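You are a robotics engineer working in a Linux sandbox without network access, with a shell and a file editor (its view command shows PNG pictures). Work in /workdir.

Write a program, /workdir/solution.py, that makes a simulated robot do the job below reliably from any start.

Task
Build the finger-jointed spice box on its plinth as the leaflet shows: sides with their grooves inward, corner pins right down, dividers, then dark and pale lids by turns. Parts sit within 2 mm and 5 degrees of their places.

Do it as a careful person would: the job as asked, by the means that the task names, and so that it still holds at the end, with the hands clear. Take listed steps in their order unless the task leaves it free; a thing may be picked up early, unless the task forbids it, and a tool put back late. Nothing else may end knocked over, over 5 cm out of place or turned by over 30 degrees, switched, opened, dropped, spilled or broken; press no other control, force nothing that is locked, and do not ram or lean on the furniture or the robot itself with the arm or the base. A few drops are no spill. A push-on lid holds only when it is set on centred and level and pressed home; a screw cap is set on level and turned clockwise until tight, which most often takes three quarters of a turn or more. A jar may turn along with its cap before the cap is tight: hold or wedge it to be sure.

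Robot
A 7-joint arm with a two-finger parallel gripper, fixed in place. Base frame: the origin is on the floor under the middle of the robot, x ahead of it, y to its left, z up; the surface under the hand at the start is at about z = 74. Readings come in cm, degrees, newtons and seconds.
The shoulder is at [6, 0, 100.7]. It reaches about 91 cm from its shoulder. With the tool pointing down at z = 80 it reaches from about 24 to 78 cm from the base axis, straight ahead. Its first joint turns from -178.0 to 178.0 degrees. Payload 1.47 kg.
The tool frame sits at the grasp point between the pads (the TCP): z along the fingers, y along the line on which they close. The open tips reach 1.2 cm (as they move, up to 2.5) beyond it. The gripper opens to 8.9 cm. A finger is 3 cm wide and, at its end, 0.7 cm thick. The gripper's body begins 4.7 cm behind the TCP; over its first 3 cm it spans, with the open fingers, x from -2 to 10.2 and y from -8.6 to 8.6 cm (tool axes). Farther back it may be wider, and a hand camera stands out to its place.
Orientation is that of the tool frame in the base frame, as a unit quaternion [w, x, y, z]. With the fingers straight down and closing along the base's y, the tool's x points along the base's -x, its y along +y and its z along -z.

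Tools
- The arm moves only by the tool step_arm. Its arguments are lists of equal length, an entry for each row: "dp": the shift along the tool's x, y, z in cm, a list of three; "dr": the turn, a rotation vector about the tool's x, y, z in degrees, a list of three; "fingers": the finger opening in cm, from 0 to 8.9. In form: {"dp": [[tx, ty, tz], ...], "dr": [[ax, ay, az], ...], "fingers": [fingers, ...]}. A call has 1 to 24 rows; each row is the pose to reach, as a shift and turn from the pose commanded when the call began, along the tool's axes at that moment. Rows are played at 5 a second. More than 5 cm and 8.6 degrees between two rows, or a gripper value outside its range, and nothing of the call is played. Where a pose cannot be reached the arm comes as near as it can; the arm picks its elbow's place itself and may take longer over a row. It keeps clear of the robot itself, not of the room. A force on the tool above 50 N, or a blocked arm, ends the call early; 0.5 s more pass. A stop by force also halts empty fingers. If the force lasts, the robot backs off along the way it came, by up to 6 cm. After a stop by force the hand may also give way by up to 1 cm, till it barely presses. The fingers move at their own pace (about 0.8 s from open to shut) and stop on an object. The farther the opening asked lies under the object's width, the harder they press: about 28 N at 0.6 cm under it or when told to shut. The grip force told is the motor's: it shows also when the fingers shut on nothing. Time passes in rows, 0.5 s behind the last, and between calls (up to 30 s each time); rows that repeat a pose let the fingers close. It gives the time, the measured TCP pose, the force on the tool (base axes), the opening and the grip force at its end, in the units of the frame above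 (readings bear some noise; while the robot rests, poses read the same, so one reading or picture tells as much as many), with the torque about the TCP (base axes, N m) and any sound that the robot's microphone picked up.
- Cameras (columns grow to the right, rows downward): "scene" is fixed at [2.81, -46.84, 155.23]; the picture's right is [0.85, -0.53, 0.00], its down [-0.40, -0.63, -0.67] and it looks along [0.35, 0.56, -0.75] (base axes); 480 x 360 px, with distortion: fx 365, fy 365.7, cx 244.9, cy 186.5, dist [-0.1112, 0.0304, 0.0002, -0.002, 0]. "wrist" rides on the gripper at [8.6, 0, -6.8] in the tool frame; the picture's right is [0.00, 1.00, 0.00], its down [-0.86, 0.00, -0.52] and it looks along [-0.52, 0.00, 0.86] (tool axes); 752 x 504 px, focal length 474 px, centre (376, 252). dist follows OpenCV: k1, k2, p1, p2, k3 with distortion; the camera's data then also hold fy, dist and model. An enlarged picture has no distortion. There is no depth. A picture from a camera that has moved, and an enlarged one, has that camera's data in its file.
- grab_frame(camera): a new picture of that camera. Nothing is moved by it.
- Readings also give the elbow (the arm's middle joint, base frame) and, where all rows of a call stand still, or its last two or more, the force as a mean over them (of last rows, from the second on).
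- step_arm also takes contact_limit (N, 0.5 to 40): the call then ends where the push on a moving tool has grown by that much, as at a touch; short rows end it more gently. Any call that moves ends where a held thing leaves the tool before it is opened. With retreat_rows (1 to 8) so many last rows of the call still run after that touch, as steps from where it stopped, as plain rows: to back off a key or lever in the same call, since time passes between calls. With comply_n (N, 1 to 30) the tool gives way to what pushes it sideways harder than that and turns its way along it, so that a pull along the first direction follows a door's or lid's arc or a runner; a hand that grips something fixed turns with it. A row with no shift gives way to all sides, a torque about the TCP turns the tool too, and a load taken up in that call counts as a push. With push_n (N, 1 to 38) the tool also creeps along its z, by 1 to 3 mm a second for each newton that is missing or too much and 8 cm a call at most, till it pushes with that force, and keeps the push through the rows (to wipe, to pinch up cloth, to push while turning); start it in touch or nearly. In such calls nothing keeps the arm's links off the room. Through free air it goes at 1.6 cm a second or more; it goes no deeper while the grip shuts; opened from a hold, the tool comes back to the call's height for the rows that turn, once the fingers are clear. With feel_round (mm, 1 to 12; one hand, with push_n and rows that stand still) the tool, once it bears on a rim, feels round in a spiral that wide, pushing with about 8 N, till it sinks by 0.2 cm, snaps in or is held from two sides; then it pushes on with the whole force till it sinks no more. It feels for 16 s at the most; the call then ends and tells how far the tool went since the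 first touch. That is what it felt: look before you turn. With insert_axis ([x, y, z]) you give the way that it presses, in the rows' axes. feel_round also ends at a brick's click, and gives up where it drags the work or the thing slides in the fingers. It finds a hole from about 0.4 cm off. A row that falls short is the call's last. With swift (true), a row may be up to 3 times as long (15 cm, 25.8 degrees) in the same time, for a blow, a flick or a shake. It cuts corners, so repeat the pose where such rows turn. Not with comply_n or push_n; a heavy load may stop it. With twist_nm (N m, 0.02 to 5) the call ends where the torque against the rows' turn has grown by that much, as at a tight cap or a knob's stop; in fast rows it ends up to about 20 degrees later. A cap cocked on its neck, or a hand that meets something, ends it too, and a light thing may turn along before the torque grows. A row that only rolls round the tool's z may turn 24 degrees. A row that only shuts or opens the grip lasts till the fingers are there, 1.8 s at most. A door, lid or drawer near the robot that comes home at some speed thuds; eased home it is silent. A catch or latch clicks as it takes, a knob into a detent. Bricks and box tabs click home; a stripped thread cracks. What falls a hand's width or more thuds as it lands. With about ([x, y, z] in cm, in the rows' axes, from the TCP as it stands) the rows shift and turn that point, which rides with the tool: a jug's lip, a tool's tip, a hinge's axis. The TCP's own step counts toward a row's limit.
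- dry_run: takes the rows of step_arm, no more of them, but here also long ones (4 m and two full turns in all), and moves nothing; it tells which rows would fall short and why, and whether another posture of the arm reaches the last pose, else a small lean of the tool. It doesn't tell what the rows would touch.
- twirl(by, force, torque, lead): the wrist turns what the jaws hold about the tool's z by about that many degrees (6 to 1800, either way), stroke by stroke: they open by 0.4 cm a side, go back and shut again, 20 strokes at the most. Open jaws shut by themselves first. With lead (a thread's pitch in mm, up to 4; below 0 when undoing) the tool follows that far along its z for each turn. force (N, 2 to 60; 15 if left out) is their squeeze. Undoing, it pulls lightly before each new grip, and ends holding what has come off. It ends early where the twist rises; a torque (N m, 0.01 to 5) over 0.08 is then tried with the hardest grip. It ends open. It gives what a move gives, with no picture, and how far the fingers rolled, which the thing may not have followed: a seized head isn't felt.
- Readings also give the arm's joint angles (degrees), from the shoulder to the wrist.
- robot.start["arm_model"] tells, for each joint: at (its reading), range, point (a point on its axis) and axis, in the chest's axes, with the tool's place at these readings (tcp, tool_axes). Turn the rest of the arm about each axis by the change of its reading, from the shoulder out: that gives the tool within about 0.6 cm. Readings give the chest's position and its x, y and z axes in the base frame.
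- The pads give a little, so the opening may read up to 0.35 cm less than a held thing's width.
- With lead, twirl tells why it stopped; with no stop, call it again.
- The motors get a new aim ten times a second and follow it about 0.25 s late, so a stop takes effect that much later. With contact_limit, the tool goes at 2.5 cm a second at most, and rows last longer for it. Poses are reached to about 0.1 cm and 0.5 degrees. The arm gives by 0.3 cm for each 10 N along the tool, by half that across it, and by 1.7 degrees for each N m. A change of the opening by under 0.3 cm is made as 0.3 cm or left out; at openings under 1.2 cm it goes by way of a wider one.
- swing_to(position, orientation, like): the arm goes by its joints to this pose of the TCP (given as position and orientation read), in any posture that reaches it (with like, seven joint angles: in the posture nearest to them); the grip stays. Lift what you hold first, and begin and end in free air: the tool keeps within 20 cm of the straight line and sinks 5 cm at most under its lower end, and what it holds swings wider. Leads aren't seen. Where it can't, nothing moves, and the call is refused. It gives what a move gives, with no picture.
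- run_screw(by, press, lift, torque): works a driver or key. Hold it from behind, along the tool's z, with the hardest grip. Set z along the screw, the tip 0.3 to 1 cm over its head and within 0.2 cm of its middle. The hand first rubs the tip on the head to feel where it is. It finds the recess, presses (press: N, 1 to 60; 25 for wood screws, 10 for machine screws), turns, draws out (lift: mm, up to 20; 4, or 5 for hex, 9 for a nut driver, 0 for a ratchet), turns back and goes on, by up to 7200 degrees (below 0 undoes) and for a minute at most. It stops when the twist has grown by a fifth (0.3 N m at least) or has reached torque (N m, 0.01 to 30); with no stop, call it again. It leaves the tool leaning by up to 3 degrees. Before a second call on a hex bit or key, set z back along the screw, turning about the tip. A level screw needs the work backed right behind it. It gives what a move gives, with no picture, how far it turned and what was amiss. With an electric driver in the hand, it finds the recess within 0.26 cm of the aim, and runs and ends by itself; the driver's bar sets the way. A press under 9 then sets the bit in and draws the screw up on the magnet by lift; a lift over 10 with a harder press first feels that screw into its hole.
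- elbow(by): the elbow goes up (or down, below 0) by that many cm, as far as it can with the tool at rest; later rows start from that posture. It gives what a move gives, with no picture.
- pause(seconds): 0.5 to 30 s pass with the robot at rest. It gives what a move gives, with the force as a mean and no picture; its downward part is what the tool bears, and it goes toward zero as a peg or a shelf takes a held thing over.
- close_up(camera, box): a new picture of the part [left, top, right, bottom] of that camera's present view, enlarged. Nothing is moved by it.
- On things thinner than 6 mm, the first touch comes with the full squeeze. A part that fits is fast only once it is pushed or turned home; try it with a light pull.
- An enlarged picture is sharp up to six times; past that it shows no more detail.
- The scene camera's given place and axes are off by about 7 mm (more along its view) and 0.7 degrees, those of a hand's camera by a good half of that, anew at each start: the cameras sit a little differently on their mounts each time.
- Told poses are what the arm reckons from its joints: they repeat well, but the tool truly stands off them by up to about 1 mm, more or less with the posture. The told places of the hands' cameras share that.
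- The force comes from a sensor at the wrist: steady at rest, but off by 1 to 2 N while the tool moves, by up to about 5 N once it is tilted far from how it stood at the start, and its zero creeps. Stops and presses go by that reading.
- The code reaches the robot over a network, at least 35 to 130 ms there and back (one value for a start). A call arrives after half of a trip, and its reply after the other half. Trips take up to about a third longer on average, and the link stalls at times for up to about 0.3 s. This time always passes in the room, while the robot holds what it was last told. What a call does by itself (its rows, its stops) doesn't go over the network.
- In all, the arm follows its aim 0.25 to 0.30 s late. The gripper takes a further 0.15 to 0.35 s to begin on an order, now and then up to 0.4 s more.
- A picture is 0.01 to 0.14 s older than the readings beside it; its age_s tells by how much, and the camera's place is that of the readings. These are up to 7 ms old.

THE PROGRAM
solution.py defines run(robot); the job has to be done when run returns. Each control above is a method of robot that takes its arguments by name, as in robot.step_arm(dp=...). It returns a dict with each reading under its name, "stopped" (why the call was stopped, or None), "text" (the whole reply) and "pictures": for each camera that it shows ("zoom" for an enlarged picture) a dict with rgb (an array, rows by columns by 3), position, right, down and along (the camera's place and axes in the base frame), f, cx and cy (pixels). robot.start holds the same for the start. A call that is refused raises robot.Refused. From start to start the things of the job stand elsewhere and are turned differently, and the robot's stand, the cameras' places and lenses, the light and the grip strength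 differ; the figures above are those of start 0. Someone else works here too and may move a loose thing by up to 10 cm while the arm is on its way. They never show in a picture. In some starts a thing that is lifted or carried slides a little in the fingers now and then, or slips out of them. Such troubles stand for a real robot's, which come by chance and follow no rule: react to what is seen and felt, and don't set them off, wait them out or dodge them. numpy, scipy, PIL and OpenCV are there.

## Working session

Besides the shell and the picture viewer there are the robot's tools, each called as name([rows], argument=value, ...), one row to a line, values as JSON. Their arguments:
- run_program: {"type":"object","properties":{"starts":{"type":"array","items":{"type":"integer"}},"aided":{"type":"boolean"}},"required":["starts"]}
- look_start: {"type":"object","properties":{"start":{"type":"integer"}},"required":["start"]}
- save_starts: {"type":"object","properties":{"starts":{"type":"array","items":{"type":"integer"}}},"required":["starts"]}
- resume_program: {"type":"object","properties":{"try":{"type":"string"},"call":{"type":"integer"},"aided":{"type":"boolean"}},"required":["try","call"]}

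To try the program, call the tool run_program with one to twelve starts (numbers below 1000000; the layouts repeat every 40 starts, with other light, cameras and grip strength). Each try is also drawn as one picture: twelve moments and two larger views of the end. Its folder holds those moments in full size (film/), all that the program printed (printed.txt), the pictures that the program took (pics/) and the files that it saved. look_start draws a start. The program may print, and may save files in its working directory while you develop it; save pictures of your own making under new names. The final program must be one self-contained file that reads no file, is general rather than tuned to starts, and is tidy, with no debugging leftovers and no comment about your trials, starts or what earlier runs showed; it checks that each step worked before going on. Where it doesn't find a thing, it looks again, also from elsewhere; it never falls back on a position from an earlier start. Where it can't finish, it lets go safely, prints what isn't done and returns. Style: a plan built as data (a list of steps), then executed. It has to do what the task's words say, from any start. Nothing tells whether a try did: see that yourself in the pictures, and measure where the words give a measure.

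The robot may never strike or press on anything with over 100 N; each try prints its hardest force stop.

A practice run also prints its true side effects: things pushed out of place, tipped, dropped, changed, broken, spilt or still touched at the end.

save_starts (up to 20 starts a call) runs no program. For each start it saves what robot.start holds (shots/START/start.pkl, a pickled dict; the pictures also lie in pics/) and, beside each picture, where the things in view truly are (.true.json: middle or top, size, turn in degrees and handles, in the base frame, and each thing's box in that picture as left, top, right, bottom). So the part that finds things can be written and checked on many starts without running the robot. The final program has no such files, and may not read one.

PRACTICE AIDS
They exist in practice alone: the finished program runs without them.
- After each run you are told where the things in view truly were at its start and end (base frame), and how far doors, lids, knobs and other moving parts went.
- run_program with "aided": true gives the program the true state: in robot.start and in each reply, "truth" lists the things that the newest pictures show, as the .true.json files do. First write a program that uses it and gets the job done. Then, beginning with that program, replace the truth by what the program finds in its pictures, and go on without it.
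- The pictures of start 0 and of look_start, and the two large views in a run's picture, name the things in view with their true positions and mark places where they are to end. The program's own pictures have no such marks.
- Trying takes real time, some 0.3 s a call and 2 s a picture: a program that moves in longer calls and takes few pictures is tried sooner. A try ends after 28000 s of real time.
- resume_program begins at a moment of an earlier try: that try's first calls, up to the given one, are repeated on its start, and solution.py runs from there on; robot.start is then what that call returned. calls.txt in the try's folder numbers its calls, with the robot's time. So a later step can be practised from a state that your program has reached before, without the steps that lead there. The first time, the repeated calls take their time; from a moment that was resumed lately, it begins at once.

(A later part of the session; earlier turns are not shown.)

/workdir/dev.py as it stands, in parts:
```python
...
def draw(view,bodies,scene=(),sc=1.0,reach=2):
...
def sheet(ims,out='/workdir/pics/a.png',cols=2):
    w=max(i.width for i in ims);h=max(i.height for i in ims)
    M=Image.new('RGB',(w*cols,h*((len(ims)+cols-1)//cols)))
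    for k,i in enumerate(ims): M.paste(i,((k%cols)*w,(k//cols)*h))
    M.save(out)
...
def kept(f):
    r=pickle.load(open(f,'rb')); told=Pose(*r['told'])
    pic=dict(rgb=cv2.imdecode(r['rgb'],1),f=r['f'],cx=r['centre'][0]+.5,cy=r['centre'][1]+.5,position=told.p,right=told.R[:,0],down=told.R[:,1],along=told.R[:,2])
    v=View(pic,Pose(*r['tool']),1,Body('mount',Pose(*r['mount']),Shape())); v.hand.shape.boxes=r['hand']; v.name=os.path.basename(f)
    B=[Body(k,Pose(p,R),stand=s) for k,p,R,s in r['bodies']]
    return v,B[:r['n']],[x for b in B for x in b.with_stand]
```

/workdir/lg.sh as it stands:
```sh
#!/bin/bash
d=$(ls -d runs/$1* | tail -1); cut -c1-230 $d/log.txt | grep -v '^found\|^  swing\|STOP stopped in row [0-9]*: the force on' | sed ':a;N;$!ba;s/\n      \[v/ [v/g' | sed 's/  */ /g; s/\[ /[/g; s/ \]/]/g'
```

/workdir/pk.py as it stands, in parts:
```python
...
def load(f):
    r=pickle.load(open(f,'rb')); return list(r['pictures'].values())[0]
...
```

```bash
cd /workdir; for d in runs/015_*; do echo "#### $d"; grep -v 'swing\|found\|sight\|\[v0\|\[v1\|guesses\|gripped\|hold\|lined\|rest\|STOP stopped in row [0-9]*: the force on\|^     ' $d/log.txt | sed 's/  */ /g; s/\[ /[/g; s/ \]/]/g; s/aim-tool.*//' | cut -c1-110 | awk '/^==/{printf "\n"} {printf "%s |", $0}' | sed 's/choice \([0-9.]*\)[^|]*bearings/c\1/g' | cut -c1-420; echo; done
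```

```text
#### runs/015_start0
calibrated [41.77 20.34 76.12] [0. -0. 90.07] [-0.08 -0.46 0.15] [0.2 -0.09 0.17] dict_values([np.float64(0.98 |datum [0. -0.02 -0.] [-0. -0. 0.] |leaflet [8.94 -13.48 -2.12] [0. 0. -5.85] |
== far long side 32.8 |c0.5 217 244 | lowered (0, 0, 0) True 0.08 [0.1 -0.4 0.1] [0.12, 0.02, -0.01]  |
== near long side 79.2 |c0.9 221 56 | lowered (0, 0, 0) True 0.02 [0.1 -0.1 -0.9] [0.01, 0.0, 0.01]  |
== left short side 119.6 |c3.1 207 318 | ledge True 0.11 [0.4 -0.1 0.6]  | slid False [0.4 0. 0.3] [-0.02 -0.01 0.12] |
== right short side 167.0 |c0.2 212 166 | ledge True 0.06 [-0.1 -0.3 0.7]  | slid False [-1.1 -1.5 1.8] [-0. 0. 0.05] |
== corner pin 1 209.5 | SWING REFUSED [46.8, -41.0, -0.7, 137.9, -25.0, 62.6, 53.5] |c0.1 180 193 | lowered (0, 0, 0) True 0.05 [0.4 0. 0.7] [0.01, 0.01, 0.0]  | pressed True 0.059 0.065 [0.1 0.3 0.8] |
== corner pin 2 265.4 |c0.1 185 173 | lowered (0, 0, 0) True 0.09 [0.5 0. 0.6] [-0.06, 0.02, 0.0]  | pressed True 0.091 0.097 [-0.1 0. 0.7] |
== corner pin 3 315.4 |c0.1 187 194 | lowered (0, 0, 0) True 0.05 [0.7 0.2 0.7] [-0.04, -0.03, 0.0]  | pressed True 0.015 0.033 [0.3 -0.8 1.3] |
== corner pin 4 363.8 |c0.3 192 228 | lowered (0, 0, 0) True 0.05 [0.2 0. 0.8] [-0.01, 0.07, 0.01]  | pressed True -0.005 0.031 [0.2 0. 1.8] |
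== long divider 413.1 |c9.3 224 241 | lowered (0, 0, 0) True 0.07 [0. 0.1 0.9] [0.0, 0.01, 0.01]  | pressed True 0.026 0.056 [0.2 -0.4 1.6] |
== cross divider 1 461.9 |c1.9 105 152 | SWING REFUSED [7.4, -49.2, -23.3, 161.0, -19.0, 67.1, 92.2] | lowered (0, 0, 0) True 0.11 [0. -0.2 1.3] [0.02, 0.05, 0.01]  | pressed True 0.02 0.059 [0. -0.1 1.9] |
== cross divider 2 509.5 |c3.9 102 146 | lowered (0, 0, 0) True -0.09 [0.4 -0.5 1.6] [0.06, 0.07, 0.01]  | pressed True 0.09 0.108 [-0.3 -0.4 1.7] |
== cross divider 3 555.7 |c6.0 223 159 |TROUBLE the cross divider has been moved | SWING REFUSED [45.9, 33.5, 2.9, 52.6, 13.2, 80.3, -47.8] |c3.8 107 159 | lowered (0, 0, 0) True 0.08 [0.4 -0.1 1.3] [0.01, 0.09, 0.0]  | pressed True 0.018 0.081 [-0.1 0.3 2.7] |
== dark lid on bay 1 636.9 |c0.1 161 186 | lowered (0, 0, 0) True -0.06 [0.3 0. 1.1] [-0.04, 0.06, 0.0]  | pressed True -0.039 0.006 [0.2 -0.1 2.] |
== pale lid on bay 2 684.7 |c0.1 168 192 | SOUND est position: [0.01, 0.01, 100.7] |chest axes: [[1.0, 0.0, 0.0], [0.0, 1.0, 0.0], [0.0, 0.0, 1.0]] |heard: thud |stopped in row 7: the held thing left the tool; the commanded pose is now the measured one | STOP stopped in row 7: the held thing left th [0.5 -0.1 0.4] 0.0 |TROUBLE stopped in row 7: the held thing left the tool; the commanded pose is now the measured one 
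== dark lid on bay 3 751.8 |c0.3 166 229 | lowered (0, 0, 0) True 0.03 [0.2 0.1 1.3] [-0.03, 0.07, 0.02]  | pressed True -0.066 -0.027 [-0.1 -0.5 1.9] |
== pale lid on bay 4 800.9 |c1.1 141 191 | lowered (0, 0, 0) True -0.05 [0.7 0.1 1.5] [-0.01, 0.13, 0.01]  | pressed True -0.057 -0.021 [-0.1 -0.5 2.1] |

#### runs/015_start1
calibrated [46.81 20.3 76.17] [0. -0. 90.02] [-0.26 0.29 0.57] [-0.11 -0.31 -0.31] dict_values([np.float64(0.9 |datum [-0.02 -0. -0.01] [-0. 0. 0.] |leaflet [10.76 -18.15 -2.17] [0. 0. 7.69] |
== far long side 33.8 |c0.5 210 247 | lowered (0, 0, 0) True 0.07 [-0.3 0.1 1.] [0.1, 0.04, 0.04]  |
== near long side 82.5 |c0.8 214 60 | lowered (0, 0, 0) True 0.03 [-0.2 0.4 0.4] [0.13, 0.03, 0.02]  |
== left short side 121.9 |c4.1 200 322 | ledge True 0.17 [-0.2 0.2 0.4]  | slid False [0. 0.7 0.1] [-0. 0.04 0.17] |
== right short side 170.0 |c0.2 205 168 | ledge True 0.06 [-0.2 -0.1 -0.1]  | slid False [-0.3 -1.2 0.3] [-0.01 -0.03 0.04] |
== corner pin 1 212.5 |c0.1 180 168 | lowered (0, 0, 0) True -0.01 [-0.4 0.4 0.4] [0.01, -0.05, 0.01]  | pressed True -0.057 -0.036 [-0.2 -0.1 0.7] |
== corner pin 2 269.2 |c0.0 183 176 | lowered (0, 0, 0) True 0.01 [-0.4 0.2 0.8] [-0.01, -0.04, 0.01]  | pressed True -0.058 -0.046 [-0.3 0.2 0.5] |
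== corner pin 3 322.0 |c0.1 176 166 | lowered (0, 0, 0) True 0.04 [-0.3 -0.1 0.6] [-0.04, -0.02, 0.0]  | pressed True -0.03 -0.006 [-0.1 0. 0.8] |
== corner pin 4 369.9 |c0.1 187 169 | lowered (0, 0, 0) True 0.03 [0. -0.4 0.2] [-0.03, -0.03, 0.01]  | pressed True -0.01 -0.001 [-0.3 0. 0.3] |
== long divider 420.5 |c5.0 219 247 | lowered (0, 0, 0) True 1.68 [-0.4 -0.2 1.8] [0.18, -0.02, 0.03]  | lowered (0, 0, 0) True 1.66 [-0.4 0. 1.3] [-0.16, -0.02, -0.01]  | lowered (0, 0.1, 0) True 1.66 [-0.2 0.1 1.1] [-0.01, -0.02, -0.03]  | lowered (0, -0.1, 0) True 1.74 [0.1 0.4 0.6] [0.0, -0.02, -0.02]  | lowered (0.1, 0, 0) True 1.69 [-0.1 0.2 0.7] [-0.05, -0.03, 0.03]  | lowered (-0.1, 0, 0) True 1.65 [-0.2 0.1 

#### runs/015_start2
calibrated [25.79 47.35 76.11] [-0. 0. 134.88] [-0. 0.03 -0.36] [0.11 -0.4 -0.14] dict_values([np.float64(0.98 |datum [-0. -0. -0.02] [-0. -0. -0.] |leaflet [-6.34 -19.57 -2.11] [0. -0. 3.91] |
== far long side 42.8 |c2.1 230 253 | lowered (0, 0, 0) True 0.09 [0. -0.4 0.2] [0.14, 0.06, -0.02]  |
== near long side 92.2 |c4.8 231 64 | STOP stopped in row 5: the held thing left th [-0.1 -0.9 -0.1] 0.0 |TROUBLE stopped in row 5: the held thing left the tool; the commanded pose is now the measured one |DROPPED long side [6.29 72.26 91.23] in box frame [31.41 -3.76 15.12] |c4.8 231 64 | lowered (0, 0, 0) True -0.22 [-0.2 0.6 1.1] [-0.17, -0.1, -0.02]  |
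== left short side 164.7 |c2.5 44 147 | ledge True 0.16 [0. 0.6 0.8]  | slid False [-0.4 0.2 0.4] [-0.04 0.01 0.16] |
== right short side 207.7 |c0.3 220 170 | ledge True 0.1 [-0.5 0.7 1.2]  | slid False [0.1 -0.7 1.3] [-0.02 -0.02 0.1] |
== corner pin 1 252.2 |c0.1 188 173 | lowered (0, 0, 0) True 0.09 [-0.3 0.2 0.6] [-0.03, -0.09, 0.0]  | pressed True 0.07 0.07 [-0.3 0.4 0.6] |
== corner pin 2 311.2 |c0.0 190 180 | lowered (0, 0, 0) True 0.01 [-0.9 0.4 1.] [0.0, -0.14, 0.0]  | pressed True -0.048 -0.036 [-0.8 0.3 1.1] |
== corner pin 3 365.1 |c0.1 193 169 | lowered (0, 0, 0) True 0.06 [-0.5 0.2 1.2] [-0.09, -0.11, 0.0]  | pressed True 0.034 0.055 [-0.5 0.6 1.2] |
== corner pin 4 416.0 |c0.1 165 171 | lowered (0, 0, 0) True 0.1 [-0.9 0.9 0.2] [0.06, -0.2, 0.0]  | pressed True 0.064 0.073 [-1.2 0. 0.5] |
== long divider 467.7 |c23.1 236 252 | lowered (0, 0, 0) True 0.1 [-0.8 -0.7 1.1] [0.07, -0.1, -0.07]  | pressed True 0.047 0.077 [-0.5 -0.3 1.1] |
== cross divider 1 521.2 |c1.9 86 159 | STOP stopped in row 6: the held thing left th [-0.2 -0.2 -0.1] 0.0 |TROUBLE stopped in row 6: the held thing left the tool; the commanded pose is now the measured one |DROPPED cross divider [34.83 33.67 92.15] in box frame [-16.07 3.25 16.04] |c1.8 256 159 | lowered (0, 0, 0) True 0.14 [-0.2 -0.5 0.2] [0.07, -0.06, 0.01]  | pressed True 0.041 0.071 [-0.3 -0.2 0.9] |
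== cross divider 2 599.2 |c3.9 258 153 | lowered (0, 0, 0) True 1.85 [0.2 0.1 0.4] [-0.02, 0.04, 0.0]  | lowered (0, 0, 0) True 1.42 [-0.4 -0.1 -0.3] [0.0, -0.05, 0.01]  | lowered (0, 0.1, 0) True 1.32 [-0.4 -0.7 0.1] [0.03, -0.05, 0.03]  | lowered (0, -0.1, 0) True 1.33 [-0.4 -0.1 0.3] [0.02, -0.01, 0.01]  | lowered (0.1, 0, 0) True 1.32 [-0.7 -1.3 -0.7] [0.1, -0.08, 0.01]  | lowered (-0.1, 0, 0) True 1.16 [0. -0.2 

#### runs/015_start3
calibrated [41.9 15.36 76.18] [0. -0. 90.04] [-0.14 0.02 0.4] [-0.19 -0.12 -0.04] dict_values([np.float64(0.96 |datum [0.01 -0.01 0.04] [-0. -0. -0.06] |leaflet [1.29 -20.34 -2.18] [0. 0. -10.08] |
== far long side 34.8 |c0.5 217 250 | lowered (0, 0, 0) True 0.15 [-0.6 -0.2 1.5] [0.13, 0.04, 0.03]  |
== near long side 83.4 |c0.8 221 63 | lowered (0, 0, 0) True -0.0 [-0.3 -0.6 1.2] [-0.22, 0.07, -0.08]  |
== left short side 124.5 |c4.5 207 323 | ledge True 0.15 [0.2 0. 0.7]  | slid False [-0.4 0.3 0.7] [-0.03 0.03 0.18] |
== right short side 173.8 |c0.2 212 174 | ledge True 0.03 [0.2 -0.1 1.1]  | slid False [0.2 -0.7 0.5] [-0.06 -0.02 0.02] |
== corner pin 1 217.6 | SWING REFUSED [48.1, -48.4, -6.7, 141.9, -28.2, 64.8, 49.8] |c0.1 172 168 | lowered (0, 0, 0) True 0.08 [0.4 0.3 0.8] [-0.01, 0.03, 0.01]  | pressed True 0.051 0.066 [0.3 0. 0.9] |
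== corner pin 2 277.3 |c0.1 191 177 | lowered (0, 0, 0) True 0.07 [-0.2 0.1 0.8] [-0.03, 0.01, -0.01]  | pressed True 0.05 0.056 [-0.3 0. 0.8] |
== corner pin 3 328.8 |c0.1 168 173 | lowered (0, 0, 0) True 0.0 [0.1 0.1 1.] [-0.06, 0.01, 0.01]  | pressed True 0.017 0.035 [-0.2 0.2 1.2] |
== corner pin 4 378.7 |c0.1 165 175 | lowered (0, 0, 0) True -0.0 [0.8 -0.3 0.7] [-0.06, -0.01, 0.01]  | pressed True 0.003 0.021 [0.3 -0.2 1.] |
== long divider 429.4 |c5.1 224 247 | STOP stopped in row 5: the held thing left th [0.5 0.2 0.2] 0.0 |TROUBLE stopped in row 5: the held thing left the tool; the commanded pose is now the measured one |DROPPED long divider [54.21 47.36 90.] in box frame [31.99 -12.33 13.82] | SWING REFUSED [80.2, 10.9, -14.7, 86.8, -26.8, 71.1, 72.2] | SWING REFUSED [87.3, 5.8, -12.0, 92.1, -29.6, 75.8, 81.0] |TROUBLE no long divide
```

```bash
cd /workdir && ./lg.sh 015_start1 | sed -n '/== corner pin 4/,$p' | grep -v 'sight\|gripped' | head -32; echo; ./lg.sh 015_start2 | sed -n '/== cross divider 1/,$p' | head -48
```

```text
== corner pin 4 369.9
choice 0.1 [34.28 -21.24 74.57] [0. 0. 9.75] [173.87 -46.59 0.] bearings 187 169
 lined up [0.06 -0.12 0.] [0.06 -0.12 0.]
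 guesses 0.8 [-0. -0.02 -0.27] 0.66 [0.04 -0.18 -0.48] 0.87 [0.17 -0.18 0.3]
 hold 0.82 [-0.04 0.02 -0.03] [0.16 0.31 0.] box [0.04 0.03 -0.] [-0. 0. 0.06] [v048]
 guesses 0.81 [-0.01 0.01 0.62] 0.72 [0.02 -0.5 -0.48] 0.93 [0.16 -0.13 1.45]
 hold 0.87 [0.1 -0.06 0.02] [-0.39 -0.63 -0.] box [0.03 0.02 0.01] [-0. 0. 0.05] [v049]
 lowered (0, 0, 0) True 0.03 [0. -0.4 0.2] [-0.03, -0.03, 0.01] aim-tool [0.02 0. -0.01]
 pressed True -0.01 -0.001 [-0.3 0. 0.3] [v050]
 long side 0.91 [0.03 -0.03] -0.029
 long side 1.0 [0.03 0.07] 0.063
 short side 1.0 [0.06 -0.01] -0.008
 short side 1.0 [0. 0.01] -0.173
 pin 0.9 [0.02 0.02] 0.017
== long divider 420.5
choice 5.0 [53.7 50.42 74.36] [-2.75 0. 4.95] [180. -0. 0.] bearings 219 247
 lined up [0.06 -0.01 0.] [0. 0.01 0.]
 guesses 0.45 [-0. -0. 0.] 0.56 [-0. -0.73 -0.05] 0.8 [0.54 -0.43 -3.41]
 hold 0.8 [-0.75 0.03 -0.59] [-0.01 3.43 0.03] box [-0.05 0.02 -0.04] [-0. -0. 0.03] [v054]
 guesses 0.8 [0. -0. -0.03] 0.39 [0.01 -0.59 -0.01] 0.8 [0.04 -0.04 -0.31]
 hold 0.8 [-0.01 -0. -0.01] [-0. 0.05 0.02] box [-0.02 -0.01 -0.03] [-0. -0. 0.04] [v055]
 lowered (0, 0, 0) True 1.68 [-0.4 -0.2 1.8] [0.18, -0.02, 0.03] aim-tool [0.01 -0.01 -0.06]
 lowered (0, 0, 0) True 1.66 [-0.4 0. 1.3] [-0.16, -0.02, -0.01] aim-tool [-0.01 -0.01 -0.04]
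 lowered (0, 0.1, 0) True 1.66 [-0.2 0.1 1.1] [-0.01, -0.02, -0.03] aim-tool [0.02 -0.03 -0.04]
 lowered (0, -0.1, 0) True 1.74 [0.1 0.4 0.6] [0.0, -0.02, -0.02] aim-tool [-0.05 -0.03 -0.03]
 lowered (0.1, 0, 0) True 1.69 [-0.1 0.2 0.7] [-0.05, -0.03, 0.03] aim-tool [-0. -0.06 -0.03]
 lowered (-0.1, 0, 0) True 1.65 [-0.2 0.1 0.3] [0.02, -0.02, 0.01] aim-tool [-0.03 -0.05 -0.02]
TROUBLE the long divider does not go in
 lined up [0.06 -0.01 0.] [0. 0.01 0.]
 guesses 0.46 [-0.01 -0.01 -0.01] 0.45 [-0.01 -0.31 0.01] 0.73 [-0.31 0.36 9.9]
 hold 0.73 [0.95 0.01 0.8] [0.01 -9.93 0.] box [-0.04 0. -0.04] [0. -0. 0.02] [v056]
 guesses 0.78 [0. 0. 0.05] 0.57 [-0. -0.19 0.03] 0.76 [0.03 0.01 0.69]

== cross divider 1 521.2
choice 1.9 [40.11 26.09 74.3] [-2.7 0. 5.75] [0. 180. 0.] bearings 86 159
 sight 1.0 [-0.02 -0.01 0.] [-0.07 0. 0.04] [v060]
 sight 0.96 [-0.04 0.01 0.01] [0.13 0. 0.] [v061]
 gripped 0.48 25.9 [0.1 0.4 0.3] [v062]
 lined up [0.03 -0.02 0.] [-0.12 -0.01 0.]
 STOP stopped in row 6: the held thing left th [-0.2 -0.2 -0.1] 0.0
TROUBLE stopped in row 6: the held thing left the tool; the commanded pose is now the measured one
DROPPED cross divider [34.83 33.67 92.15] in box frame [-16.07 3.25 16.04]
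choice 1.8 [31.73 21.3 74.29] [2.7 -0. 5.75] [180. -0. 0.] bearings 256 159
 sight 1.0 [0.06 0.02 0.] [0.07 -0.04 -0.03] [v063]
 sight 0.98 [0.04 0.03 0.] [0.14 -0.03 -0.1] [v064]
 gripped 0.48 26.3 [-0.2 -0.3 0.1] [v065]
 lined up [0.12 0.01 0.] [-0.03 0.02 0.]
 guesses 0.62 [-0. 0. 0.] 0.62 [-0. -0.2 0.] 0.66 [-0.05 -0.18 2.17]
 hold 0.62 [0. 0.01 0.01] [-0. -0. 0.] box [0. 0.05 -0.] [-0. 0. -0.08] [v066]
 guesses 0.59 [-0. 0. 0.] 0.47 [0.01 -0.89 -0.02] 0.62 [-0.3 0.12 2.43]
 hold 0.61 [0. 0. 0.] [0. -0. 0.] box [0.02 0.06 -0.03] [-0. 0. -0.09] [v067]
 lowered (0, 0, 0) True 0.14 [-0.2 -0.5 0.2] [0.07, -0.06, 0.01] aim-tool [-0.01 0. -0.01]
 pressed True 0.041 0.071 [-0.3 -0.2 0.9] [v068]
 cross divider 0.66 [-0.01 0.15] -0.288
== cross divider 2 599.2
choice 3.9 [35.94 23.73 74.31] [2.26 -0. 5.97] [179.32 -0. 15.69] bearings 258 153
 sight 1.0 [0.06 0.11 -0.] [0.06 -0.02 -0.35] [v069]
 sight 0.98 [0.27 -0. 0.] [-0.03 0. 0.14] [v070]
 gripped 0.48 26.5 [-0.5 -0.2 0.2] [v071]
 lined up [0.12 0.01 0.] [-0.06 0.04 0.]
 guesses 0.46 [0. 0. -0.] 0.36 [0. -1.5 -0.] 0.5 [0.08 0.2 1.04]
 hold 0.46 [-0.01 -0.02 0.01] [0. 0.01 -0.] box [0.01 0.05 -0.01] [-0. 0. -0.02] [v072]
 guesses 0.52 [0.01 0.01 -0.02] 0.54 [-0.03 -0.51 0.05] 0.57 [0.18 0.03 0.32]
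 hold 0.52 [-0.02 -0.01 0.01] [0. 0.02 -0.] box [-0.01 0.05 -0.04] [-0. 0. -0.04] [v073]
 lowered (0, 0, 0) True 1.85 [0.2 0.1 0.4] [-0.02, 0.04, 0.0] aim-tool [-0.1 -0.08 0.1]
 lowered (0, 0, 0) True 1.42 [-0.4 -0.1 -0.3] [0.0, -0.05, 0.01] aim-tool [-0.07 -0.07 -0.01]
 lowered (0, 0.1, 0) True 1.32 [-0.4 -0.7 0.1] [0.03, -0.05, 0.03] aim-tool [-0.05 0. -0.01]
 lowered (0, -0.1, 0) True 1.33 [-0.4 -0.1 0.3] [0.02, -0.01, 0.01] aim-tool [-0.02 -0.06 -0.02]
 lowered (0.1, 0, 0) True 1.32 [-0.7 -1.3 -0.7] [0.1, -0.08, 0.01] aim-tool [0.04 0.03 -0.01]
 lowered (-0.1, 0, 0) True 1.16 [0. -0.2 0.5] [0.01, -0.01, 0.0] aim-tool [-0.03 -0.04 -0.01]
TROUBLE the cross divider does not go in
 lined up [0.12 0.01 0.] [-0.06 0.04 0.]
 guesses 0.49 [-0.01 0. 0.01] 0.51 [0.03 -0.19 -0.04] 0.51 [-0.11 -0.62 1.12]
 hold 0.49 [0.01 0. 0.] [0. -0.01 -0.] box [0. 0.12 -0.05] [-0. -0. 0.09] [v074]
 guesses 0.61 [0.01 0. -0.02] 0.58 [0.01 -0.2 -0.01] 0.63 [-0.31 -0.67 2.43]
 hold 0.6 [-0.04 0. 0.01] [0. 0.05 0.] box [-0.01 0.12 -0.06] [-0. -0. 0.13] [v075]
 lowered (0, 0, 0) True 1.18 [-0.8 -0.4 0.3] [0.04, -0.11, 0.0] aim-tool [-0. -0.01 -0.01]
 lowered (0, 0, 0) True 1.16 [-0.1 0. 0.2] [-0.01, -0.02, 0.01] aim-tool [-0.02 -0.03 -0.02]
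 lowered (0, 0.1, 0) True 1.28 [-0.3 -0.8 0.4] [0.06, -0.04, 0.01] aim-tool [-0.03 -0.05 -0.02]
 lowered (0, -0.1, 0) True 1.17 [-0.7 0. 0.2] [0.0, -0.1, 0.0] aim-tool [-0.01 -0.06 -0.02]
 lowered (0.1, 0, 0) True 1.16 [-0.2 -0.5 0.1] [0.07, -0.04, 0.03] aim-tool [0.02 0.01 -0.01]
```

View /workdir/runs/015_start2/film.png

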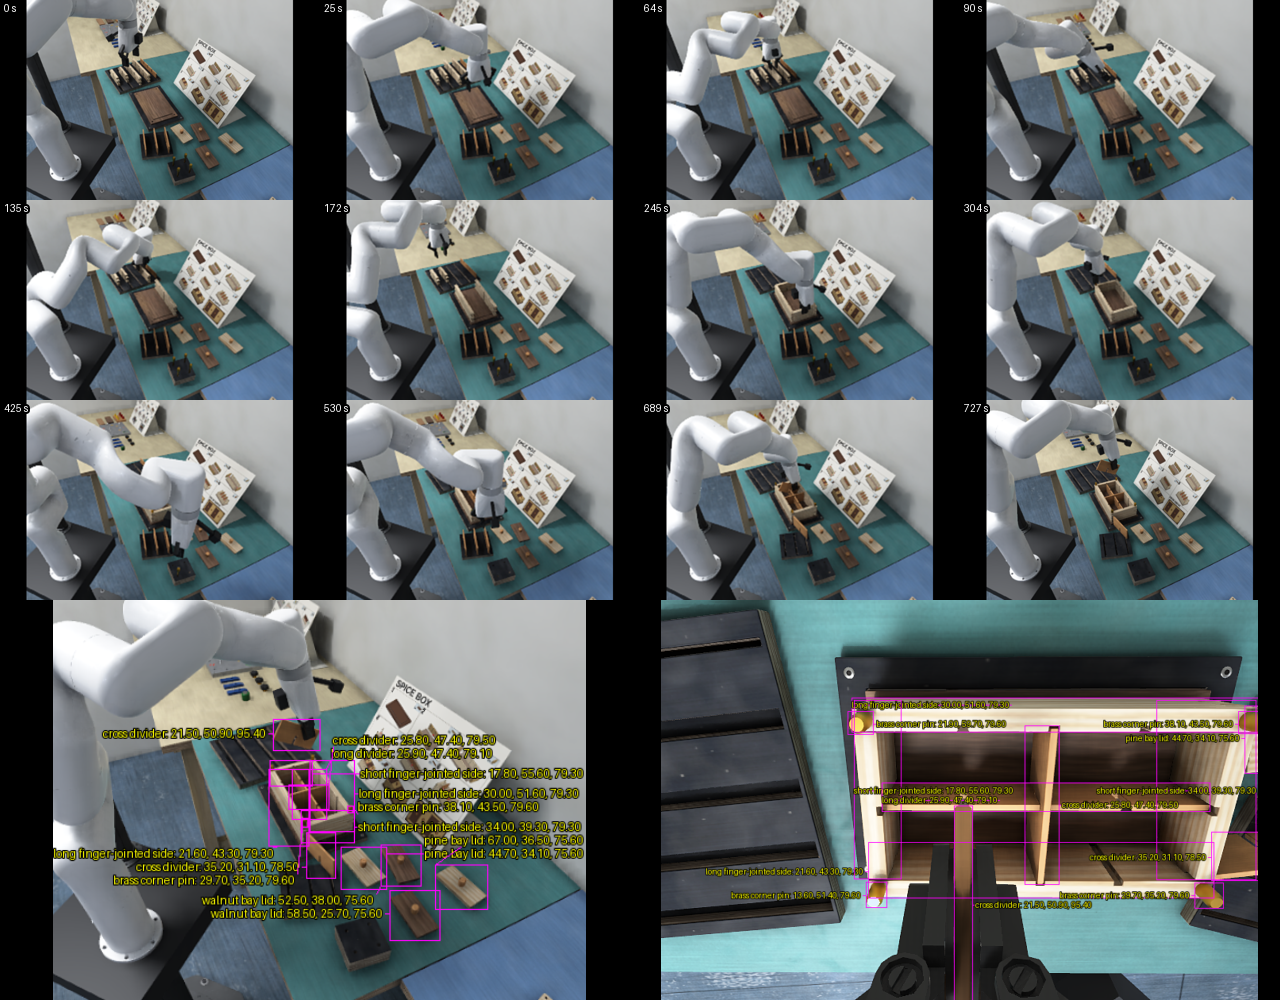

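```bash
cd /workdir && cat > t10.py <<'E'
from dev import *
ims=[]
for run,ns in (('015_start1',(53,54,56)),('015_start2',(65,66,71,72,73))):
    for n in ns:
        v,B,S=kept(glob.glob(f'runs/{run}/v{n:03d}_*.pk')[0])
        ims.append(draw(v,B[:1],S,2).crop((290*2,0,480*2,1008)))
sheet(ims,cols=8); Image.open('pics/a.png').resize((2000,663),Image.LANCZOS).save('pics/a.png')
E
python3 t10.py
```

```text
(no output)
```

View /workdir/pics/a.png

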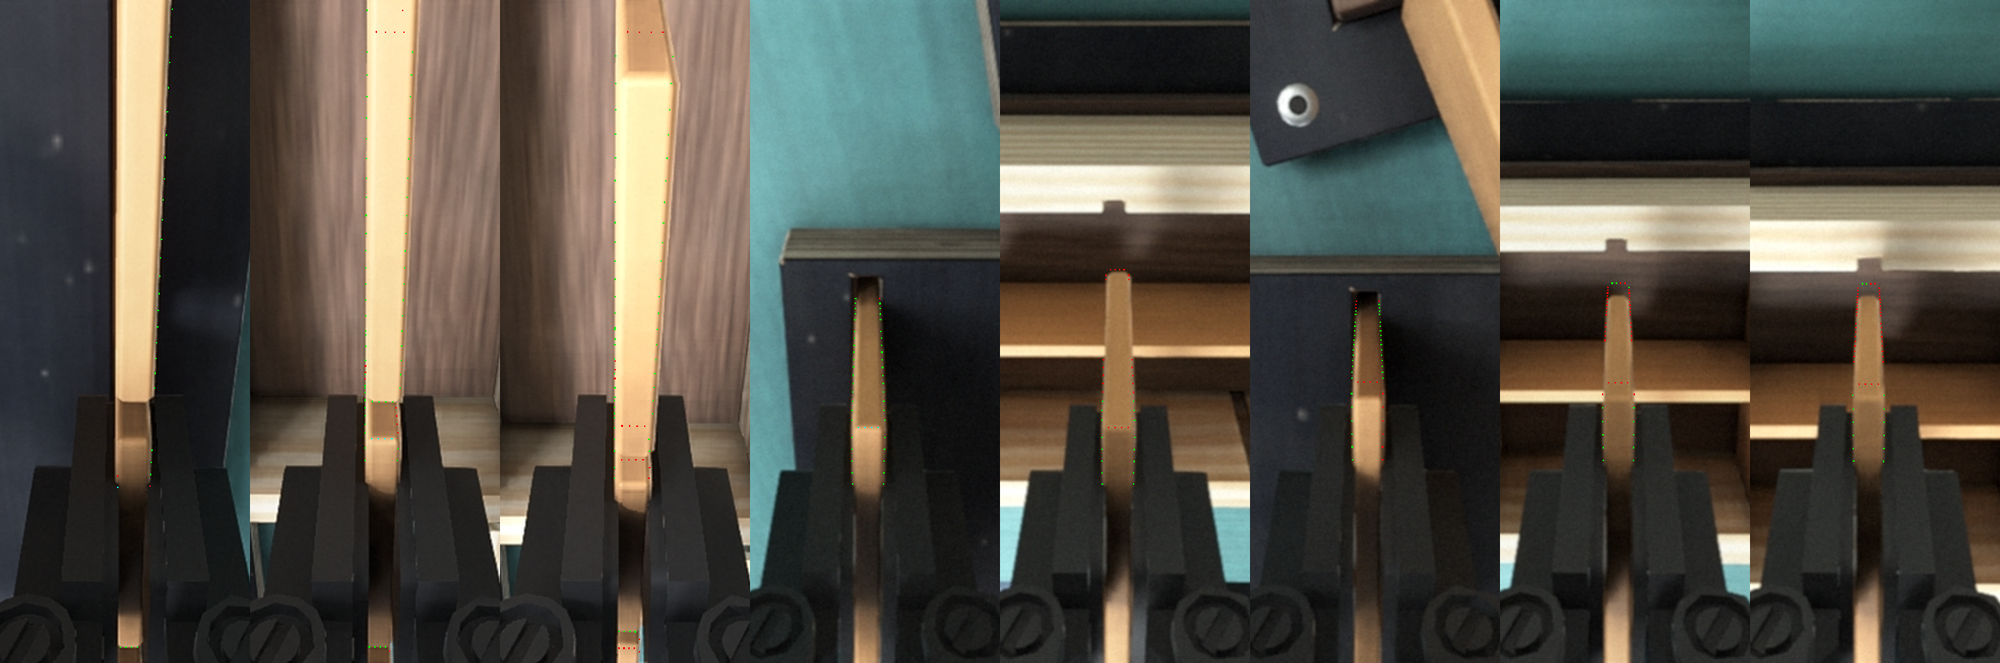

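```bash
cd /workdir && cat > t10.py <<'E'
from dev import *
ims=[]
for run,ns in (('015_start2',(63,64,69,70)),('015_start1',(51,52))):
    for n in ns:
        v,B,S=kept(glob.glob(f'runs/{run}/v{n:03d}_*.pk')[0])
        ims.append(draw(v,B[:1],S,2).crop((300*2,0,465*2,1008)))
sheet(ims,cols=8); Image.open('pics/a.png').crop((0,0,1980,1008)).save('pics/a.png')
E
python3 t10.py
```

```text
(no output)
```

View /workdir/pics/a.png

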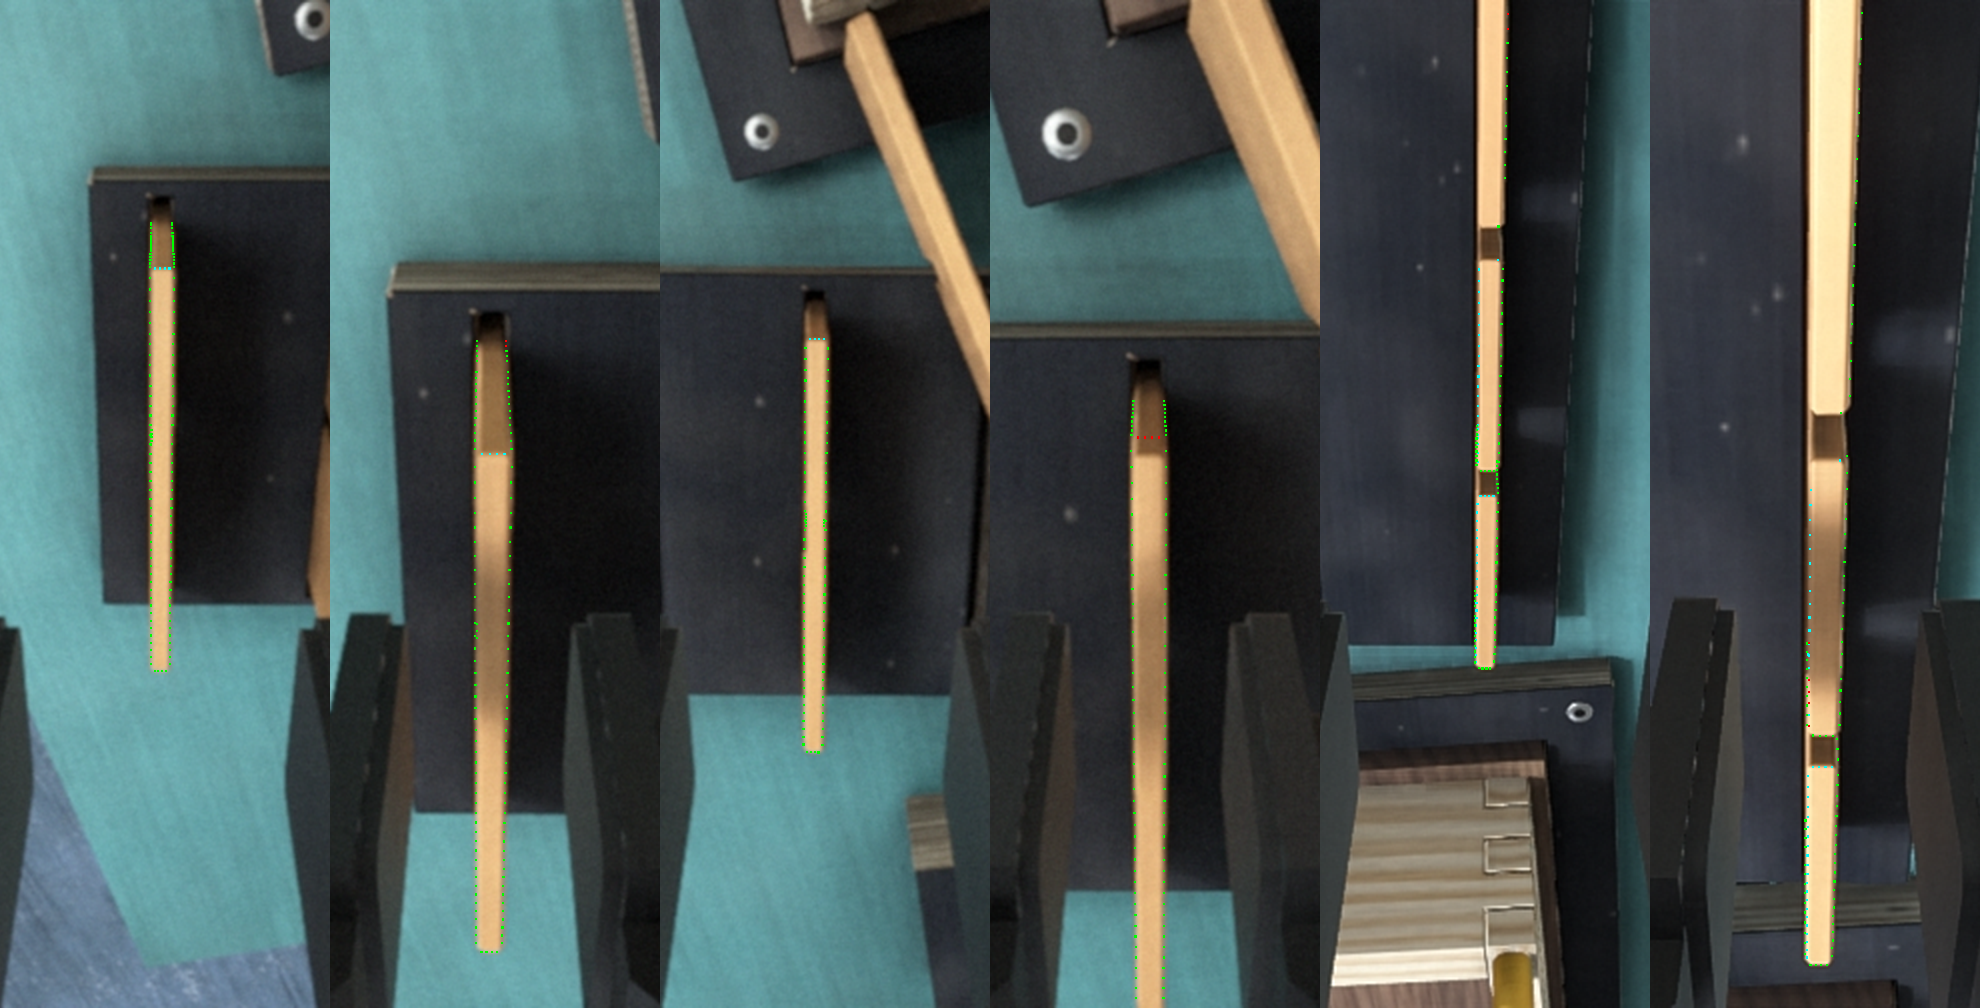

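```bash
cd /workdir && for s in 0 2 3; do echo "## $s"; ./lg.sh 015_start$s | grep '^==\|guesses\|^ hold' | awk '/^==/{printf "\n%s %s %s:", $2,$3,$4} /guesses/{g=$0; n++; f=$2; s=$6; l=$10} /^ hold/{gsub(/[\[\]]/,""); printf " (%s %s %s| %s %s %s %s)", f,s,l,$3,$5,$7,$NF}' | cut -c1-200; echo; done
```

```text
## 0

far long side: (0.38 0.95 0.97| 0.03 -0.46 0.02 v004) (0.97 0.75 0.97| 0.01 0. -0.01 v005)
near long side: (0.86 0.53 0.73| 0.02 0.04 -0.06 v010) (0.96 0.83 0.96| -0.01 -0. 0.05 v011)
left short side: (0.93 0.88 0.92| -0.03 0. 0.22 v016) (0.94 0.88 0.94| -0. 0.02 0.07 v017) (0.93 0.83 0.92| -0. 0. 0.04 v018)
right short side: (0.93 0.8 0.93| 0.01 0.01 -0.01 v023) (0.91 0.82 0.91| -0. -0. 0.02 v024) (0.85 0.65 0.85| 0. 0. -0.02 v025)
corner pin 1: (0.89 0.71 0.88| -0.03 -0.02 0.22 v030) (0.82 0.69 0.84| 0. -0. 0. v031)
corner pin 2: (0.63 0.51 0.66| -0.07 -0.02 0.42 v036) (0.58 0.53 0.69| 0.08 0.03 -0.57 v037)
corner pin 3: (0.85 0.68 0.89| -0.01 -0.03 0.17 v042) (0.74 0.87 0.92| 0.08 -0.09 -0.04 v043)
corner pin 4: (0.91 0.72 0.94| -0.03 -0.02 0.3 v048) (0.89 0.79 0.97| 0.1 0.01 -0.64 v049)
long divider 413.1: (0.93 0.77 0.82| 0.03 0.04 -0.04 v054) (0.93 0.84 0.82| 0.01 0.01 -0.06 v055)
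cross divider 1: (0.66 0.66 0.72| -0. 0.01 0. v060) (0.72 0.66 0.69| -0.01 0. 0.01 v061)
cross divider 2: (0.46 0.55 0.59| -0. 0. 0. v066) (0.4 0.55 0.5| -0.02 -0.2 0.01 v067)
cross divider 3: (0.54 0.59 0.64| -0.03 -0. 0.02 v073) (0.48 0.54 0.56| -0.01 0. -0.01 v074)
dark lid on: (0.77 0.3 0.71| 0.05 0.02 -0.01 v079) (0.68 0.39 0.66| 0. -0. 0.01 v080)
pale lid on: (0.29 0.39 0.64| -0.12 0.08 -0.29 v088) (0.57 0.4 0.57| 0. 0. -0.02 v089)
dark lid on: (0.75 0.23 0.79| 0.01 0.07 -0.01 v094) (0.77 0.39 0.77| -0.01 0.02 -0.01 v095)
pale lid on: (0.81 0.5 0.79| -0.01 0.01 0.15 v100) (0.79 0.4 0.77| -0. 0. 0.06 v101)

## 2

far long side: (0.87 0.63 0.89| 0.01 -0.01 -0.05 v004) (0.89 0.71 0.89| 0.02 0.01 -0.06 v005)
near long side: (0.39 0.82 0.78| -0.04 -0.45 -0.13 v013) (0.6 0.56 0.8| 0.01 0.03 -0.08 v014)
left short side: (0.82 0.67 0.82| 0.01 -0. -0.12 v019) (0.88 0.78 0.91| -0. 0.03 -0.06 v020) (0.86 0.81 0.92| -0. 0.01 -0.06 v021)
right short side: (0.34 0.95 0.95| -0.03 -0.55 0.09 v026) (0.94 0.87 0.93| 0. 0.02 0.07 v027) (0.86 0.78 0.87| 0. 0. 0. v028)
corner pin 1: (0.92 0.72 0.92| -0.04 -0.04 0.31 v033) (0.95 0.72 0.94| 0.04 -0. -0.29 v034)
corner pin 2: (0.5 0.44 0.55| 0.01 -0.02 -0.04 v039) (0.53 0.52 0.58| -0.01 -0.01 0.09 v040)
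corner pin 3: (0.81 0.78 0.84| -0.07 -0.04 0.53 v045) (0.91 0.72 0.94| -0.01 -0.01 0.03 v046)
corner pin 4: (0.84 0.76 0.84| -0.03 -0.03 0.3 v051) (0.82 0.73 0.81| -0.01 -0. 0.08 v052)
long divider 467.7: (0.51 0.6 0.64| -0.05 -0.04 0.08 v057) (0.54 0.58 0.65| -0. -0.01 0.04 v058)
cross divider 1: (0.62 0.62 0.66| 0. 0.01 -0. v066) (0.59 0.47 0.62| 0. 0. -0. v067)
cross divider 2: (0.46 0.36 0.5| -0.01 0.01 0.01 v072) (0.52 0.54 0.57| -0.02 0.01 0.02 v073) (0.49 0.51 0.51| 0.01 0. -0.01 v074) (0.61 0.58 0.63| -0.04 0.01 0.05 v075) (0.45 0.47 0.46| -0.01 0.01 0.

## 3

far long side: (0.98 0.71 0.95| -0.04 -0.06 0.05 v004) (0.97 0.78 0.96| 0. -0.01 -0.02 v005)
near long side: (0.36 0.68 0.63| 0. -0.29 -0.02 v010) (0.95 0.7 0.96| -0.04 -0.02 0.07 v011)
left short side: (0.88 0.92 0.9| -0.04 -0.04 0.26 v016) (0.93 0.94 0.94| -0. 0. 0.02 v017) (0.9 0.86 0.89| 0. 0.01 -0.01 v018)
right short side: (0.92 0.67 0.92| -0.02 -0.02 0.14 v023) (0.91 0.8 0.92| -0. -0. 0. v024) (0.8 0.71 0.8| 0. -0.01 -0.04 v025)
corner pin 1: (0.87 0.88 0.92| -0.02 -0.06 0.29 v030) (0.91 0.72 0.95| 0.03 0.02 -0.2 v031)
corner pin 2: (0.65 0.52 0.63| -0.05 -0.04 0.4 v036) (0.66 0.47 0.63| -0.02 0. 0.08 v037)
corner pin 3: (0.81 0.76 0.84| -0.01 -0.03 0.17 v042) (0.9 0.73 0.91| -0. -0.01 0.05 v043)
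corner pin 4: (0.88 0.82 0.91| -0.01 -0.05 0.21 v048) (0.8 0.69 0.88| -0. 0. 0.01 v049)
long divider 429.4:
```

```bash
cd /workdir && for s in 0 2 3; do echo "## $s"; grep '^found\|^==.*\(pin 1\|divider [13]\|far\|bay [12]\)\|TROUBLE\|DROP' runs/015_start$s/log.txt | cut -c1-70 | sed 's/  */ /g; s/^found //' | tr '\n' ';' ; echo; done; python3 -c "
import pickle; s=pickle.load(open('shots/0/start.pkl','rb')); print([ (j['at'],j['range']) for j in s['arm_model']['joints']] if 'joints' in s['arm_model'] else s['arm_model'])"; ./lg.sh 015_start0 | sed -n '/== pale lid on bay 2/,$p' | grep -v 'guesses\|lined\|^chest\|^heard\|^stopped' | head -40
```

```text
## 0
== far long side 32.8;long side [38.74 53.43 74.21] 95.2;long side [44.43 53.96 74.22] 95.2;short side [33.08 52.92 74.26] 95.2;short side [27.41 52.4 74.27] 95.2;long divider [49.89 54.46 74.25] 95.2;cross divider [49.69 54.89 74.33] 95.2;== corner pin 1 209.5;pin [ 27.98 -20.09 74.51] -0.0;pin [ 32.73 -20.05 74.51] -0.0;pin [ 27.86 -15.3 74.52] -0.0;pin [ 32.74 -15.29 74.52] 0.0;cross divider [29.45 -4.81 74.3 ] 87.1;cross divider [34.24 -5.06 74.3 ] 87.2;dark lid [ 49.29 -21.76 73.83] 89.3;pale lid [48.63 -5.72 73.85] 115.3;== cross divider 1 461.9;== cross divider 3 555.7;TROUBLE the cross divider has been moved;dark lid [62.16 -2.49 73.82] 88.2;pale lid [ 72.3 -14.43 73.8 ] 98.5;cross divider [24.51 -4.51 74.3 ] 87.2;== dark lid on bay 1 636.9;== pale lid on bay 2 684.7;TROUBLE stopped in row 7: the held thing left the tool; the commanded ;DROPPED pale lid [48.55 -5.81 90.63] in box frame [-26.16 -6.75 14.5;pale lid [48.56 -5.75 73.85] 113.1;
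## 2
== far long side 42.8;long side [ 5.75 72.81 74.28] 141.0;long side [ 2.12 68.32 74.28] 141.0;short side [-1.46 63.91 74.33] 141.0;short side [-5.01 59.54 74.35] 140.9;long divider [ 9.21 77.05 74.33] 140.9;cross divider [ 4.92 80.3 74.31] 140.9;TROUBLE stopped in row 5: the held thing left the tool; the commanded ;DROPPED long side [ 6.29 72.26 91.23] in box frame [31.41 -3.76 15.12];long side [ 6.1 72.48 74.31] 140.9;== corner pin 1 252.2;pin [53.55 14.31 74.5 ] 0.0;pin [50.58 18.05 74.51] -0.0;pin [46.83 15.04 74.51] -0.0;pin [49.79 11.33 74.51] -0.0;cross divider [35.94 23.73 74.31] 119.8;cross divider [40.11 26.09 74.3 ] 119.8;dark lid [52.5 37.96 73.89] 127.4;dark lid [58.47 25.59 73.82] 135.0;pale lid [44.64 34.01 73.92] 142.2;== cross divider 1 521.2;TROUBLE stopped in row 6: the held thing left the tool; the commanded ;DROPPED cross divider [34.83 33.67 92.15] in box frame [-16.07 3.25 ;cross divider [31.73 21.3 74.29] 119.8;TROUBLE the cross divider does not go in;TROUBLE the cross divider does not go in;TROUBLE the cross divider does not go in;
## 3
== far long side 34.8;long side [43.06 47.59 74.38] 88.9;long side [48.74 47.49 74.42] 89.0;short side [37.3 47.7 74.39] 89.1;short side [31.62 47.8 74.41] 88.9;long divider [54.22 47.4 74.41] 88.9;cross divider [54.09 52.78 74.4 ] 88.9;cross divider [53.89 42.11 74.38] 89.0;== corner pin 1 217.6;pin [ 27.27 -23.82 74.57] -0.0;pin [ 31.94 -22.73 74.57] -0.0;pin [ 28.34 -28.57 74.57] 0.0;pin [ 33.03 -27.39 74.57] 0.0;cross divider [30.7 -8.09 74.38] 74.0;dark lid [ 47.63 -28.21 73.87] 89.2;pale lid [ 48.2 -10.43 74.06] 65.5;TROUBLE stopped in row 5: the held thing left the tool; the commanded ;DROPPED long divider [54.21 47.36 90. ] in box frame [ 31.99 -12.33 ;dark lid [ 60.88 -14.68 73.95] 174.0;pale lid [ 65.99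 -29.78 73.91] 66.0;TROUBLE no long divider is to be seen;TROUBLE no long divider is to be seen;
{'at': [-103.3, -46.16, 64.48, 122.39, 40.91, 83.76, 126.68], 'range': [[-175.0, 175.0], [-116.0, 118.0], [-175.0, 175.0], [-3.0, 181.0], [-175.0, 175.0], [-95.0, 178.0], [-175.0, 175.0]], 'point': [[6.0, 0.0, 0.0], [6.0, 0.0, 0.0], [10.86, 20.57, 20.29], [15.11, 17.95, 21.93], [39.93, -6.8, 24.03], [39.93, -6.8, 24.03], [44.48, -12.89, 14.33]], 'axis': [[0.0, 0.0, 1.0], [0.9732, -0.23, 0.0], [0.1659, 0.702, 0.6926], [0.563, 0.5092, -0.6509], [0.5948, -0.7965, -0.1086], [0.8013, 0.5983, 0.0001], [0.0001, -0.0001, -1.0]], 'slides': [False, False, False, False, False, False, False], 'tcp': [44.48, -12.89, -0.65], 'tool_axes': [[-1.0, -0.0012, -0.0001], [-0.0012, 1.0, -0.0001], [0.0001, -0.0001, -1.0]]}
== pale lid on bay 2 684.7
choice 0.1 [48.63 -5.72 73.85] [0. 0. 4.15] [68.88 -166.3 -0.] bearings 168 192
 sight 0.95 [0.03 0.06 -0.03] [-0.23 -0.09 -0.08] [v082]
 sight 0.93 [-0.02 -0. 0.01] [-0.15 -0.04 -0.05] [v083]
 gripped 1.61 27.6 [0.8 -0.1 0.8] [v084]
 SOUND est position: [0.01, 0.01, 100.7]
 STOP stopped in row 7: the held thing left th [0.5 -0.1 0.4] 0.0
TROUBLE stopped in row 7: the held thing left the tool; the commanded pose is now the measured one
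DROPPED pale lid [48.55 -5.81 90.63] in box frame [-26.16 -6.75 14.51]
 SWING REFUSED [-4.1, -9.2, -3.4, 103.6, -0.3, 85.5, 12.1]
choice 0.1 [48.56 -5.75 73.85] [0. 0. 4.15] [68.88 -166.3 -0.] bearings 166 192
 sight 0.94 [0.02 0.03 -0.02] [-0.22 -0.17 -0.03] [v085]
 sight 0.9 [-0.02 -0.01 0.01] [-0.23 -0.09 -0.04] [v086]
 gripped 1.61 27.8 [0.2 0. 1.] [v087]
 hold 0.62 [-0.12 -0.02 0.08] [0.28 -0.29 3.17] box [-0.04 0. -0.03] [0. -0. -0.03] [v088]
 hold 0.57 [0. -0.01 0.] [0.02 -0.02 -0.01] box [-0.04 0.01 -0.01] [0. -0. -0.04] [v089]
 lowered (0, 0, 0) True -0.0 [0.3 0.2 1.] [-0.03, 0.12, 0.0] aim-tool [-0.04 -0.02 -0.02]
 pressed True -0.008 0.022 [0.3 -0.3 1.6] [v090]
 pale lid 0.82 [0.15 0.07] -0.096
== dark lid on bay 3 751.8
choice 0.3 [62.16 -2.49 73.82] [0. 0. 4.15] [109.58 -142.8 -0.] bearings 166 229
 sight 0.91 [-0.03 0.05 -0.02] [-0.22 0.01 -0.02] [v091]
 sight 0.92 [-0.01 -0.04 0.04] [0.09 -0.09 -0.08] [v092]
 gripped 1.56 28.1 [0.7 -0.3 0.5] [v093]
 hold 0.77 [0.01 -0.06 0.07] [-0.04 -0.01 0.5] box [-0.04 0.03 -0.01] [0. -0. 0.02] [v094]
 hold 0.77 [-0.01 -0. 0.02] [-0.01 -0.01 -0.14] box [0. 0.02 0.02] [0. 0. -0.06] [v095]
 lowered (0, 0, 0) True 0.03 [0.2 0.1 1.3] [-0.03, 0.07, 0.02] aim-tool [-0.03 -0.01 -0.03]
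 pressed True -0.066 -0.027 [-0.1 -0.5 1.9] [v096]
 dark lid 0.53 [0.16 0.01] -0.071
== pale lid on bay 4 800.9
choice 1.1 [72.3 -14.43 73.8] [0. 0. 4.15] [46.59 -173.87 -0.] bearings 141 191
 sight 0.9 [0.03 0.05 -0.01] [-0.07 -0.32 -0.08] [v097]
 sight 0.96 [0. 0.03 0.01] [0.18 -0.02 -0.02] [v098]
 gripped 1.56 28.1 [0.1 -0.1 0.8] [v099]
 hold 0.82 [-0.01 -0.02 0.01] [-0.08 0.15 0.21] box [0.02 0.01 0.01] [0. 0. -0.04] [v100]
 hold 0.77 [-0. -0. 0.] [-0.03 0.06 -0.01] box [0.02 -0. 0.01] [0. 0. -0.06] [v101]
 lowered (0, 0, 0) True -0.05 [0.7 0.1 1.5] [-0.01, 0.13, 0.01] aim-tool [-0.01 0.01 -0.03]
 pressed True -0.057 -0.021 [-0.1 -0.5 2.1] [v102]
 pale lid 0.77 [0.23 -0.04] -0.247
```

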